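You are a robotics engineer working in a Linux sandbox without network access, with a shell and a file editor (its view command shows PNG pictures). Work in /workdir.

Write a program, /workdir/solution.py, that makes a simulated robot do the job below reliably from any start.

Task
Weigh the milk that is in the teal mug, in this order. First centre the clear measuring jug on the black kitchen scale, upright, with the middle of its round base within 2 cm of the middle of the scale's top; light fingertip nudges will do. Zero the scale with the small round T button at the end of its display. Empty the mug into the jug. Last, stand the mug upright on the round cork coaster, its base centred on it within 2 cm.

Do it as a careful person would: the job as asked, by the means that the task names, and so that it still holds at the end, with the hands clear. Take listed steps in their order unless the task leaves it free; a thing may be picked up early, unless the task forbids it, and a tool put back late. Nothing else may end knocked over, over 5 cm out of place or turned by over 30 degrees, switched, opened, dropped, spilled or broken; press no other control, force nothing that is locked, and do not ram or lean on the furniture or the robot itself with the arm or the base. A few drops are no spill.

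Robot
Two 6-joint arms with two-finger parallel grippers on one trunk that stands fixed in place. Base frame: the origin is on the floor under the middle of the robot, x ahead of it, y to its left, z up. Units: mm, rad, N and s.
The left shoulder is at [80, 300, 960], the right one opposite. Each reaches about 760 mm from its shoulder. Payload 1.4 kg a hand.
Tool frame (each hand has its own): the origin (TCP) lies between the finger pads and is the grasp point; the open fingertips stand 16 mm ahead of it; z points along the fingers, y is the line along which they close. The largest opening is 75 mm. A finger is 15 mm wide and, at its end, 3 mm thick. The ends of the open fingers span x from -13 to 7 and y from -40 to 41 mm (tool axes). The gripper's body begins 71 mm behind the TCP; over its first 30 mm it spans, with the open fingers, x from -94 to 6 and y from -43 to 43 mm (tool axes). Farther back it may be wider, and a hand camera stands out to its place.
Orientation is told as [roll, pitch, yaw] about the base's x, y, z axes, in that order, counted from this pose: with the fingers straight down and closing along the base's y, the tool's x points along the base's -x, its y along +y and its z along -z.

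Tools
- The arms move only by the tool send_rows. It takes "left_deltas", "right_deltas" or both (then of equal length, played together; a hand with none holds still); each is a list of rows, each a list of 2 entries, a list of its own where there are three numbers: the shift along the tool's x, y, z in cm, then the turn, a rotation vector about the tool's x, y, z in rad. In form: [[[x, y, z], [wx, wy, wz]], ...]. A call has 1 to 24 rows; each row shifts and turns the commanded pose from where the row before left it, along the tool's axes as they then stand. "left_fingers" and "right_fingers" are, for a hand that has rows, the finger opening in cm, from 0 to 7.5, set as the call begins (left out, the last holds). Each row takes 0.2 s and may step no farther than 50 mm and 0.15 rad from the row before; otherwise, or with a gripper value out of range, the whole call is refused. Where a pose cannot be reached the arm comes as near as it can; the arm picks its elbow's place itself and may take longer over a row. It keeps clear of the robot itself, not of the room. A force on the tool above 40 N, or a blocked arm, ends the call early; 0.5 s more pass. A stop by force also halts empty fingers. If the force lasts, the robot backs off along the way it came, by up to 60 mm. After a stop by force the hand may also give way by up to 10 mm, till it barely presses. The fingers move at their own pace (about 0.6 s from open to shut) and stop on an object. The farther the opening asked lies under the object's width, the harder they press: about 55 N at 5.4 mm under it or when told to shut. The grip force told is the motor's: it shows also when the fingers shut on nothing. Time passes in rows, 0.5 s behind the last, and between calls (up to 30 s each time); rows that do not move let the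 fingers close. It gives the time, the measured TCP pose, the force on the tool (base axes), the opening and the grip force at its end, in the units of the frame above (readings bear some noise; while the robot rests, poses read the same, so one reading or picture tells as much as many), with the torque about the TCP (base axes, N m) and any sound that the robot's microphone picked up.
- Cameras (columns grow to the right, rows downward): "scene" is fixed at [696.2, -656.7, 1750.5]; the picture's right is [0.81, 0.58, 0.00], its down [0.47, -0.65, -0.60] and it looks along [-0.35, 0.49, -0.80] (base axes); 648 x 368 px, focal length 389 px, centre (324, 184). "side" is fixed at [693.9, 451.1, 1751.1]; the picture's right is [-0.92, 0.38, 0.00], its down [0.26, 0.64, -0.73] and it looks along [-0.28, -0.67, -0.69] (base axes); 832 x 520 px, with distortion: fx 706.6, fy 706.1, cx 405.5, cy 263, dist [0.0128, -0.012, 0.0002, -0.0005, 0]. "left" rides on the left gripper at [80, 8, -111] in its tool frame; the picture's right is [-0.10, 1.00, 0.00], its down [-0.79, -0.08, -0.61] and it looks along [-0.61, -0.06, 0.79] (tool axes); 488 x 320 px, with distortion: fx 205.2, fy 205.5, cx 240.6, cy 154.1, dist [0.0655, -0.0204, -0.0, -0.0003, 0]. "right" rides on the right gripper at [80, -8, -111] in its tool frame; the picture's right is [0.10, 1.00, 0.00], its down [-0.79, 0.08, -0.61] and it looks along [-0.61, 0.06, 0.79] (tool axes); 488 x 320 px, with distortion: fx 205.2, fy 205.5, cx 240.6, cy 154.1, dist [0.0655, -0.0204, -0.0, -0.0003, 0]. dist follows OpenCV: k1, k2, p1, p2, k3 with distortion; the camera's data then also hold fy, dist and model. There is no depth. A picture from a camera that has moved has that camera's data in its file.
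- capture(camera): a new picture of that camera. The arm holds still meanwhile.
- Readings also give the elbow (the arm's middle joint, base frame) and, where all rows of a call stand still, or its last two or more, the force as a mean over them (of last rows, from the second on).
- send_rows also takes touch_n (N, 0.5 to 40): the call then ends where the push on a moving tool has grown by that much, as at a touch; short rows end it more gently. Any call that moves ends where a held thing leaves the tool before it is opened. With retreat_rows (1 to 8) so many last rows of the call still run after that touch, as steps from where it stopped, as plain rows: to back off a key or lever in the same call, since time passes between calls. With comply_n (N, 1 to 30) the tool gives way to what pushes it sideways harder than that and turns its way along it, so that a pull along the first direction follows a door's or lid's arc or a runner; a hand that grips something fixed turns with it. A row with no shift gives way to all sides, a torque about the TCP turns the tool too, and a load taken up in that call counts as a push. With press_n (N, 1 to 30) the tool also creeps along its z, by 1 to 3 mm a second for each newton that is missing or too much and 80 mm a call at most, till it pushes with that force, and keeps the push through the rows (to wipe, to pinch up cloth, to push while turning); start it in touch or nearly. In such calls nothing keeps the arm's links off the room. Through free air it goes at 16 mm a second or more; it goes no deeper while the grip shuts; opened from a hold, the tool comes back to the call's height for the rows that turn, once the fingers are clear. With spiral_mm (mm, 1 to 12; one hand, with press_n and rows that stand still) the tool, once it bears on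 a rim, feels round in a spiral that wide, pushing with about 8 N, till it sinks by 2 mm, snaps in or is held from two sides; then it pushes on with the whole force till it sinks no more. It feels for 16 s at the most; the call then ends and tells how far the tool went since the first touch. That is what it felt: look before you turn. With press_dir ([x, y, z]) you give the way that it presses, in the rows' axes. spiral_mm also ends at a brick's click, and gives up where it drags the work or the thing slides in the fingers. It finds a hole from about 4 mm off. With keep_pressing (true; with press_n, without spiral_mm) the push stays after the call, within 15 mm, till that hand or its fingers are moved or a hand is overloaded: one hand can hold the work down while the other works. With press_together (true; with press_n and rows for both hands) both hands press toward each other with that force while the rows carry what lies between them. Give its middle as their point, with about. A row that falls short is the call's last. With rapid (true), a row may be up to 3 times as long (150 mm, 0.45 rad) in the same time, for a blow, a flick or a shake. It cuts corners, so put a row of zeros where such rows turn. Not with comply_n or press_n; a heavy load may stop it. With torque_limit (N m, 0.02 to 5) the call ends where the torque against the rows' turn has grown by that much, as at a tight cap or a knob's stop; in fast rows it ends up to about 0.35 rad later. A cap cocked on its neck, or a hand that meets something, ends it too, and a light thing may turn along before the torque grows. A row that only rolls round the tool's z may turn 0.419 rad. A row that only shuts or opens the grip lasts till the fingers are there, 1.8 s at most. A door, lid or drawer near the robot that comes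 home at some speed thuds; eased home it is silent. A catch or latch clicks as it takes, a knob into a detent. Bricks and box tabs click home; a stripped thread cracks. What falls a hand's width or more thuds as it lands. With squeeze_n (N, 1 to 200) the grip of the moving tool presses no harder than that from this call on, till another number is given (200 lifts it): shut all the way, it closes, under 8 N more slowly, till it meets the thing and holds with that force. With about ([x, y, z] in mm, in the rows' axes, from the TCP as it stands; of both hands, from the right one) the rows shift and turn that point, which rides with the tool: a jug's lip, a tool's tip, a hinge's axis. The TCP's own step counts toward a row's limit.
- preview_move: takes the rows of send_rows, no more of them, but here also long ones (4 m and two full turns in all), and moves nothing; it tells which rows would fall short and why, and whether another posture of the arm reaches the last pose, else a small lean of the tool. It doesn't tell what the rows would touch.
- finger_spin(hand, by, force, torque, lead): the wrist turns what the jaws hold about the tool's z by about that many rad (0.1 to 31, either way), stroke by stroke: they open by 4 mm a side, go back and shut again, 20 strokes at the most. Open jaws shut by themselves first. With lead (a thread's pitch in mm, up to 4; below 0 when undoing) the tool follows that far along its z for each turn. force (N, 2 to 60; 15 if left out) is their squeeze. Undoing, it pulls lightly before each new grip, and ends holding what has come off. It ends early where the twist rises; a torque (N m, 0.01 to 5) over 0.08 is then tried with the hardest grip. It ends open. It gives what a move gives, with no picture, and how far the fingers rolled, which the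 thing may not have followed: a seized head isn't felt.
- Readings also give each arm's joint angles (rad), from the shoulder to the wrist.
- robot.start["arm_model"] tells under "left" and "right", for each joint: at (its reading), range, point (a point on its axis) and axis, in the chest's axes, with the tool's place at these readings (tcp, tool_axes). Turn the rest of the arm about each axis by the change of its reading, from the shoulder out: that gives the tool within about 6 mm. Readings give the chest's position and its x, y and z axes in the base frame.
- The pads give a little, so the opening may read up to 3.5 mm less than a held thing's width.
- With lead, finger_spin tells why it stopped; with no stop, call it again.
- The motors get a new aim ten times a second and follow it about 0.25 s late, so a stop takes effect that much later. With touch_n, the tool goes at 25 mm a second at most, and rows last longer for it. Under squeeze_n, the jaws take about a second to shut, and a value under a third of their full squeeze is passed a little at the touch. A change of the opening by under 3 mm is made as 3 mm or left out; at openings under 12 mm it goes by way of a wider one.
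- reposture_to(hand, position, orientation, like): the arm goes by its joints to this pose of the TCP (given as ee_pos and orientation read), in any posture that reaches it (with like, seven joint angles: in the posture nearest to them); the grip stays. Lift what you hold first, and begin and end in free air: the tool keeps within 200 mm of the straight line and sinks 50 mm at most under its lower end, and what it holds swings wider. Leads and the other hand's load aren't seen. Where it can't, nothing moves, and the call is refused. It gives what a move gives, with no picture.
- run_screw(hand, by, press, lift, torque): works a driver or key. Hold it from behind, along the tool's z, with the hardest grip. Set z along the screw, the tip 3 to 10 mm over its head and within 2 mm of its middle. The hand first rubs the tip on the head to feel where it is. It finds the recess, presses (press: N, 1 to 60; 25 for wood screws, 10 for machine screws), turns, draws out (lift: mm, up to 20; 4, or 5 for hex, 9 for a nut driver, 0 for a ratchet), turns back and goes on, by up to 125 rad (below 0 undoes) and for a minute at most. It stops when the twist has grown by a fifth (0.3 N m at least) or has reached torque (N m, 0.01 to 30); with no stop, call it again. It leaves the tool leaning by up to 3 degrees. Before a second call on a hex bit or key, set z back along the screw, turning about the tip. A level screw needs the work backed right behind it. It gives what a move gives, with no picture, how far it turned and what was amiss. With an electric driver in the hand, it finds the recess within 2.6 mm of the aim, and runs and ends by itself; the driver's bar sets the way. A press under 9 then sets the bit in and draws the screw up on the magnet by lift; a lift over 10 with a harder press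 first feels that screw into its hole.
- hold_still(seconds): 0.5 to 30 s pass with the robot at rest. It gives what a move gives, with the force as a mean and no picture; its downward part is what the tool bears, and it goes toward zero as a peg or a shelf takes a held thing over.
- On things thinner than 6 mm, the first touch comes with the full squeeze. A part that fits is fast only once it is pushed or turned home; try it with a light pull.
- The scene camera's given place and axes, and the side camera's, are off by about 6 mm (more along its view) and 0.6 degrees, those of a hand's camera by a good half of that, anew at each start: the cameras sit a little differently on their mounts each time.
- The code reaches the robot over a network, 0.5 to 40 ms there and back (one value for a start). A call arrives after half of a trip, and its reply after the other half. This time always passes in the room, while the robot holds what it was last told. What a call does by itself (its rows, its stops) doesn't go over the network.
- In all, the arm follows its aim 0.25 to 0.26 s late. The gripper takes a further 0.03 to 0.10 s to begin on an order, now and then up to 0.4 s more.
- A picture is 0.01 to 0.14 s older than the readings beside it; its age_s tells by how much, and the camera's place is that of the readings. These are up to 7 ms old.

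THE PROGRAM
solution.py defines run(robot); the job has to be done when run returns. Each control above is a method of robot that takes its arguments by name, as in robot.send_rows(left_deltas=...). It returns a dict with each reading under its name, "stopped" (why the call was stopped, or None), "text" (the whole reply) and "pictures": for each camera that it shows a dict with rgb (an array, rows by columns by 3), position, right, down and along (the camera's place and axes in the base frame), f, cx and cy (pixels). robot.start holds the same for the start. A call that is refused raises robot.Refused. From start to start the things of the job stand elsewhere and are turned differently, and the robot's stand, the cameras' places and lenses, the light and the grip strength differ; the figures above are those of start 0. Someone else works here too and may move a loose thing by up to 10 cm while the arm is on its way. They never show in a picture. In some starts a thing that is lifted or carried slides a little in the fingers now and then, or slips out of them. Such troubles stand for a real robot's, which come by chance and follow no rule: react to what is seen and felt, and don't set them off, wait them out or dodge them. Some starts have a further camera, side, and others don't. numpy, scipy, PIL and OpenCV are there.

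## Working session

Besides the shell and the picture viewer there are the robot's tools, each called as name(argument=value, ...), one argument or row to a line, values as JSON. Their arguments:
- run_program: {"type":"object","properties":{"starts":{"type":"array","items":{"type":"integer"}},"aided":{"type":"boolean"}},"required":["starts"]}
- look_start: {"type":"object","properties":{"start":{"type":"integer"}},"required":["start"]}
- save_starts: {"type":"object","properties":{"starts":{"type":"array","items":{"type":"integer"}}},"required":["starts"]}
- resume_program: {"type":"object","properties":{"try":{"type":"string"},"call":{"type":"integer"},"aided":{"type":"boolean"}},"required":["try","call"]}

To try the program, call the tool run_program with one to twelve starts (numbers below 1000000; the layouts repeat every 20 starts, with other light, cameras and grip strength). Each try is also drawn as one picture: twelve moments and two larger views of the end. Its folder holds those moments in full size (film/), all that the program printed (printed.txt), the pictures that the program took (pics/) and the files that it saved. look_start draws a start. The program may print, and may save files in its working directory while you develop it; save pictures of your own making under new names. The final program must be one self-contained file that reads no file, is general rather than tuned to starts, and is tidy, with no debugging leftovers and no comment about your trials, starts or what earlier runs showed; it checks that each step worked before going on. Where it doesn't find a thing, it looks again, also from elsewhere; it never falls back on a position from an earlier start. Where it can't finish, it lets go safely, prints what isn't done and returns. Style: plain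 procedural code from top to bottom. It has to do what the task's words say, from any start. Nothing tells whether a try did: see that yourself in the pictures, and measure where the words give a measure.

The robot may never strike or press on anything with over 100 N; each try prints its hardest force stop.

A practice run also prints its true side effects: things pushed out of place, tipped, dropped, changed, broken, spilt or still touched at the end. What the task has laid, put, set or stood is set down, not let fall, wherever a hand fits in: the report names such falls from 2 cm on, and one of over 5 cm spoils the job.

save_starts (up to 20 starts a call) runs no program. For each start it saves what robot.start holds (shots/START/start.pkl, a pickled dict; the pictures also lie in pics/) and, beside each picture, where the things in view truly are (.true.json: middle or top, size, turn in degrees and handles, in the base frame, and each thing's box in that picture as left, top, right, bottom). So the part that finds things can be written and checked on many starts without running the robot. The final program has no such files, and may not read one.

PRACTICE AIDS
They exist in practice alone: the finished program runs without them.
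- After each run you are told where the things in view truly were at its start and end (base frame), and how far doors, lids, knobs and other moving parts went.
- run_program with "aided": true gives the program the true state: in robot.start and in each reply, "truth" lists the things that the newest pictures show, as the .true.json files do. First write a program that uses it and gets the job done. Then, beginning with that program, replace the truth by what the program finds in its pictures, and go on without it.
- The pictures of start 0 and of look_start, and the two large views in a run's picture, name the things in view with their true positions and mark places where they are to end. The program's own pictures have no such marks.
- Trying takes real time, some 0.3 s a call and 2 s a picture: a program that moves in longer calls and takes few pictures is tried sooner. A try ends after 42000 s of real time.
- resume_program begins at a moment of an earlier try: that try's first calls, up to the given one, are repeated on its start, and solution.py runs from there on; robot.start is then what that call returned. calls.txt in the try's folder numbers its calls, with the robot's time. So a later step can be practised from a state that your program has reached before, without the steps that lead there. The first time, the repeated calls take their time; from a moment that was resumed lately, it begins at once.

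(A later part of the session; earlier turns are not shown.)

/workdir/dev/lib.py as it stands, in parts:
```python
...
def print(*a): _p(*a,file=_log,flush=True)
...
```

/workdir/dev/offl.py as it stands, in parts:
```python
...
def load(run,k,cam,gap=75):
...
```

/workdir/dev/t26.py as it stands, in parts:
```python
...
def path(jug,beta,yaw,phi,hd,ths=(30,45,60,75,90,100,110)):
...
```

View /tmp/disp.png

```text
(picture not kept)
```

View /workdir/runs/045_start152/film.png

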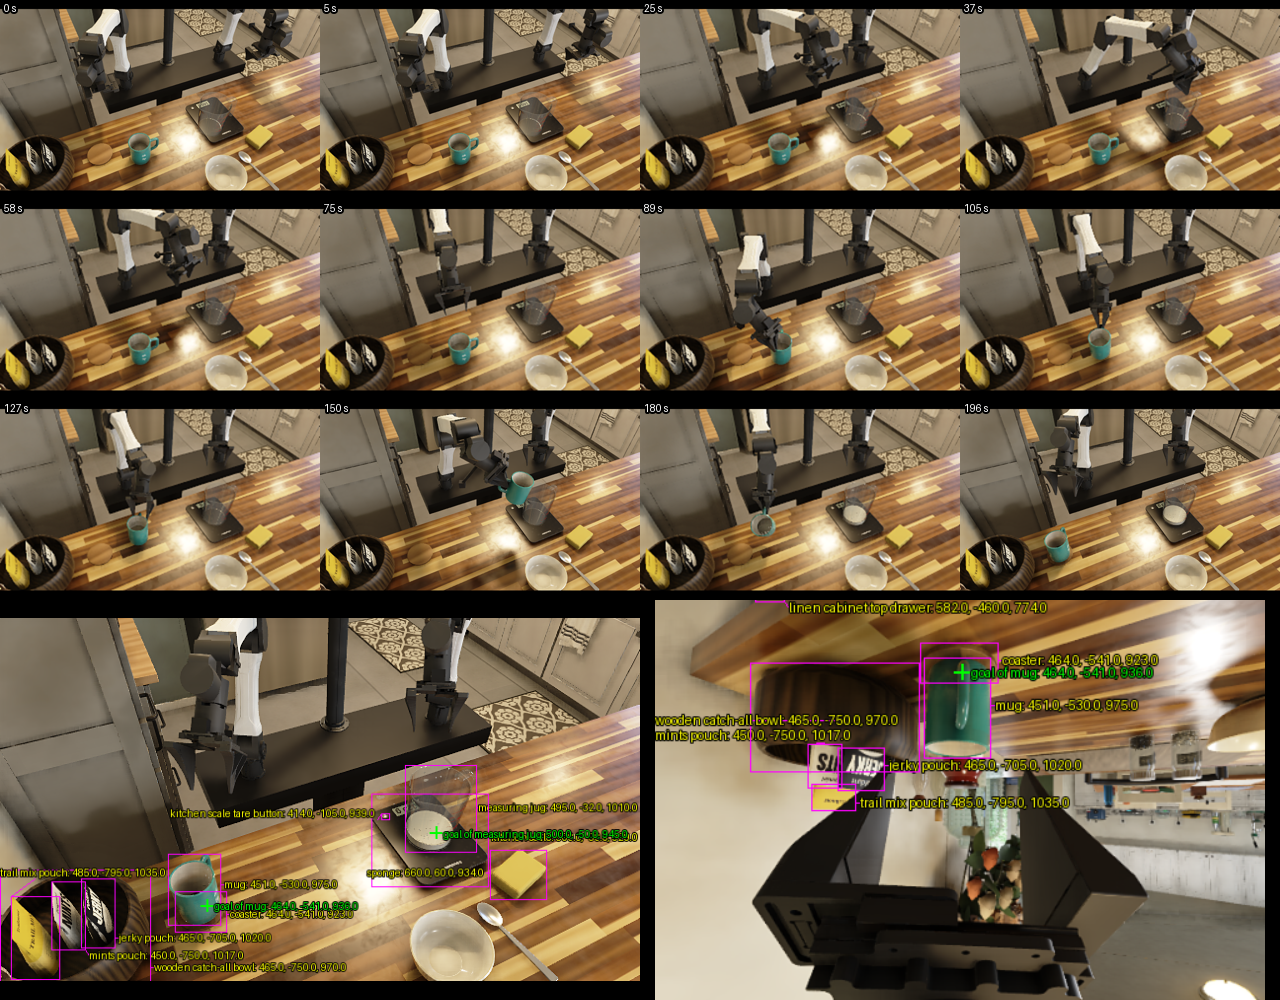

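```bash
cd /workdir; cmp solution.py dev/final_v4.py && echo same; python - <<'E'
import glob,json,os
for f in sorted(glob.glob('runs/045_start152/pics/*_right.json')):
    j=json.load(open(f)); print(os.path.basename(f)[:3],j['position'],end=' | ')
E
echo; sed -n 68,104p runs/045_start152/calls.txt | tr '\n' ';'
```

```text
same
000 [156.4, -469.7, 1145.5] | 012 [218.4, -204.1, 1121.1] | 025 [228.6, -184.6, 1110.9] | 050 [228.5, -182.5, 1115.3] | 064 [282.9, -353.2, 1069.0] | 066 [330.7, -250.3, 1076.9] | 080 [282.4, -359.4, 1075.3] | 083 [297.6, -300.7, 998.7] | 092 [358.3, -326.6, 975.6] | 094 [350.0, -326.7, 985.9] | 096 [346.1, -326.9, 991.6] | 099 [353.1, -326.8, 1001.9] | 101 [356.2, -326.6, 1006.3] | 112 [237.8, -331.6, 1064.1] | 114 [201.0, -337.9, 1078.3] | 117 [218.8, -262.4, 999.6] | 126 [278.8, -288.8, 977.4] | 128 [269.4, -289.9, 989.7] | 130 [271.6, -290.2, 999.9] | 132 [279.0, -289.7, 1007.6] | 136 [220.2, -289.8, 1032.9] | 138 [222.2, -296.9, 1049.5] | 140 [230.0, -304.2, 1067.1] | 142 [241.1, -310.3, 1083.8] | 144 [257.3, -316.7, 1100.1] | 146 [276.0, -321.4, 1117.1] | 148 [298.9, -325.9, 1135.3] | 150 [325.1, -327.6, 1152.1] | 153 [351.5, -326.6, 1170.5] | 156 [415.6, -321.3, 1156.8] | 161 [434.4, -299.3, 1182.9] | 163 [446.7, -284.9, 1197.8] | 165 [447.7, -284.9, 1205.9] | 166 [447.7, -284.9, 1205.9] | 178 [394.5, -326.4, 1139.3] | 182 [310.0, -345.7, 1100.0] | 185 [270.4, -431.3, 1047.9] | 186 [270.3, -431.5, 1048.0] | 194 [237.3, -411.6, 1081.7] | 
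68 94.5 s capture;69 95.7 s send_rows;70 95.7 s capture;71 96.0 s capture;72 97.3 s send_rows;73 98.0 s send_rows;74 99.4 s send_rows;75 100.1 s send_rows;76 101.5 s send_rows;77 102.4 s send_rows;78 102.5 s capture;79 103.4 s send_rows;80 103.5 s capture;81 104.3 s send_rows;82 104.4 s capture;83 105.3 s send_rows;84 105.4 s capture;85 106.2 s send_rows;86 106.2 s capture;87 106.3 s capture;88 111.7 s send_rows;89 112.6 s send_rows;90 114.0 s send_rows;91 115.1 s send_rows;92 116.2 s send_rows;93 116.3 s capture;94 119.7 s send_rows;95 119.7 s capture;96 120.9 s send_rows;97 121.0 s capture;98 121.3 s capture;99 122.4 s send_rows;100 122.5 s capture;101 122.8 s capture;102 124.1 s send_rows;103 124.8 s send_rows;104 126.0 s send_rows;
```

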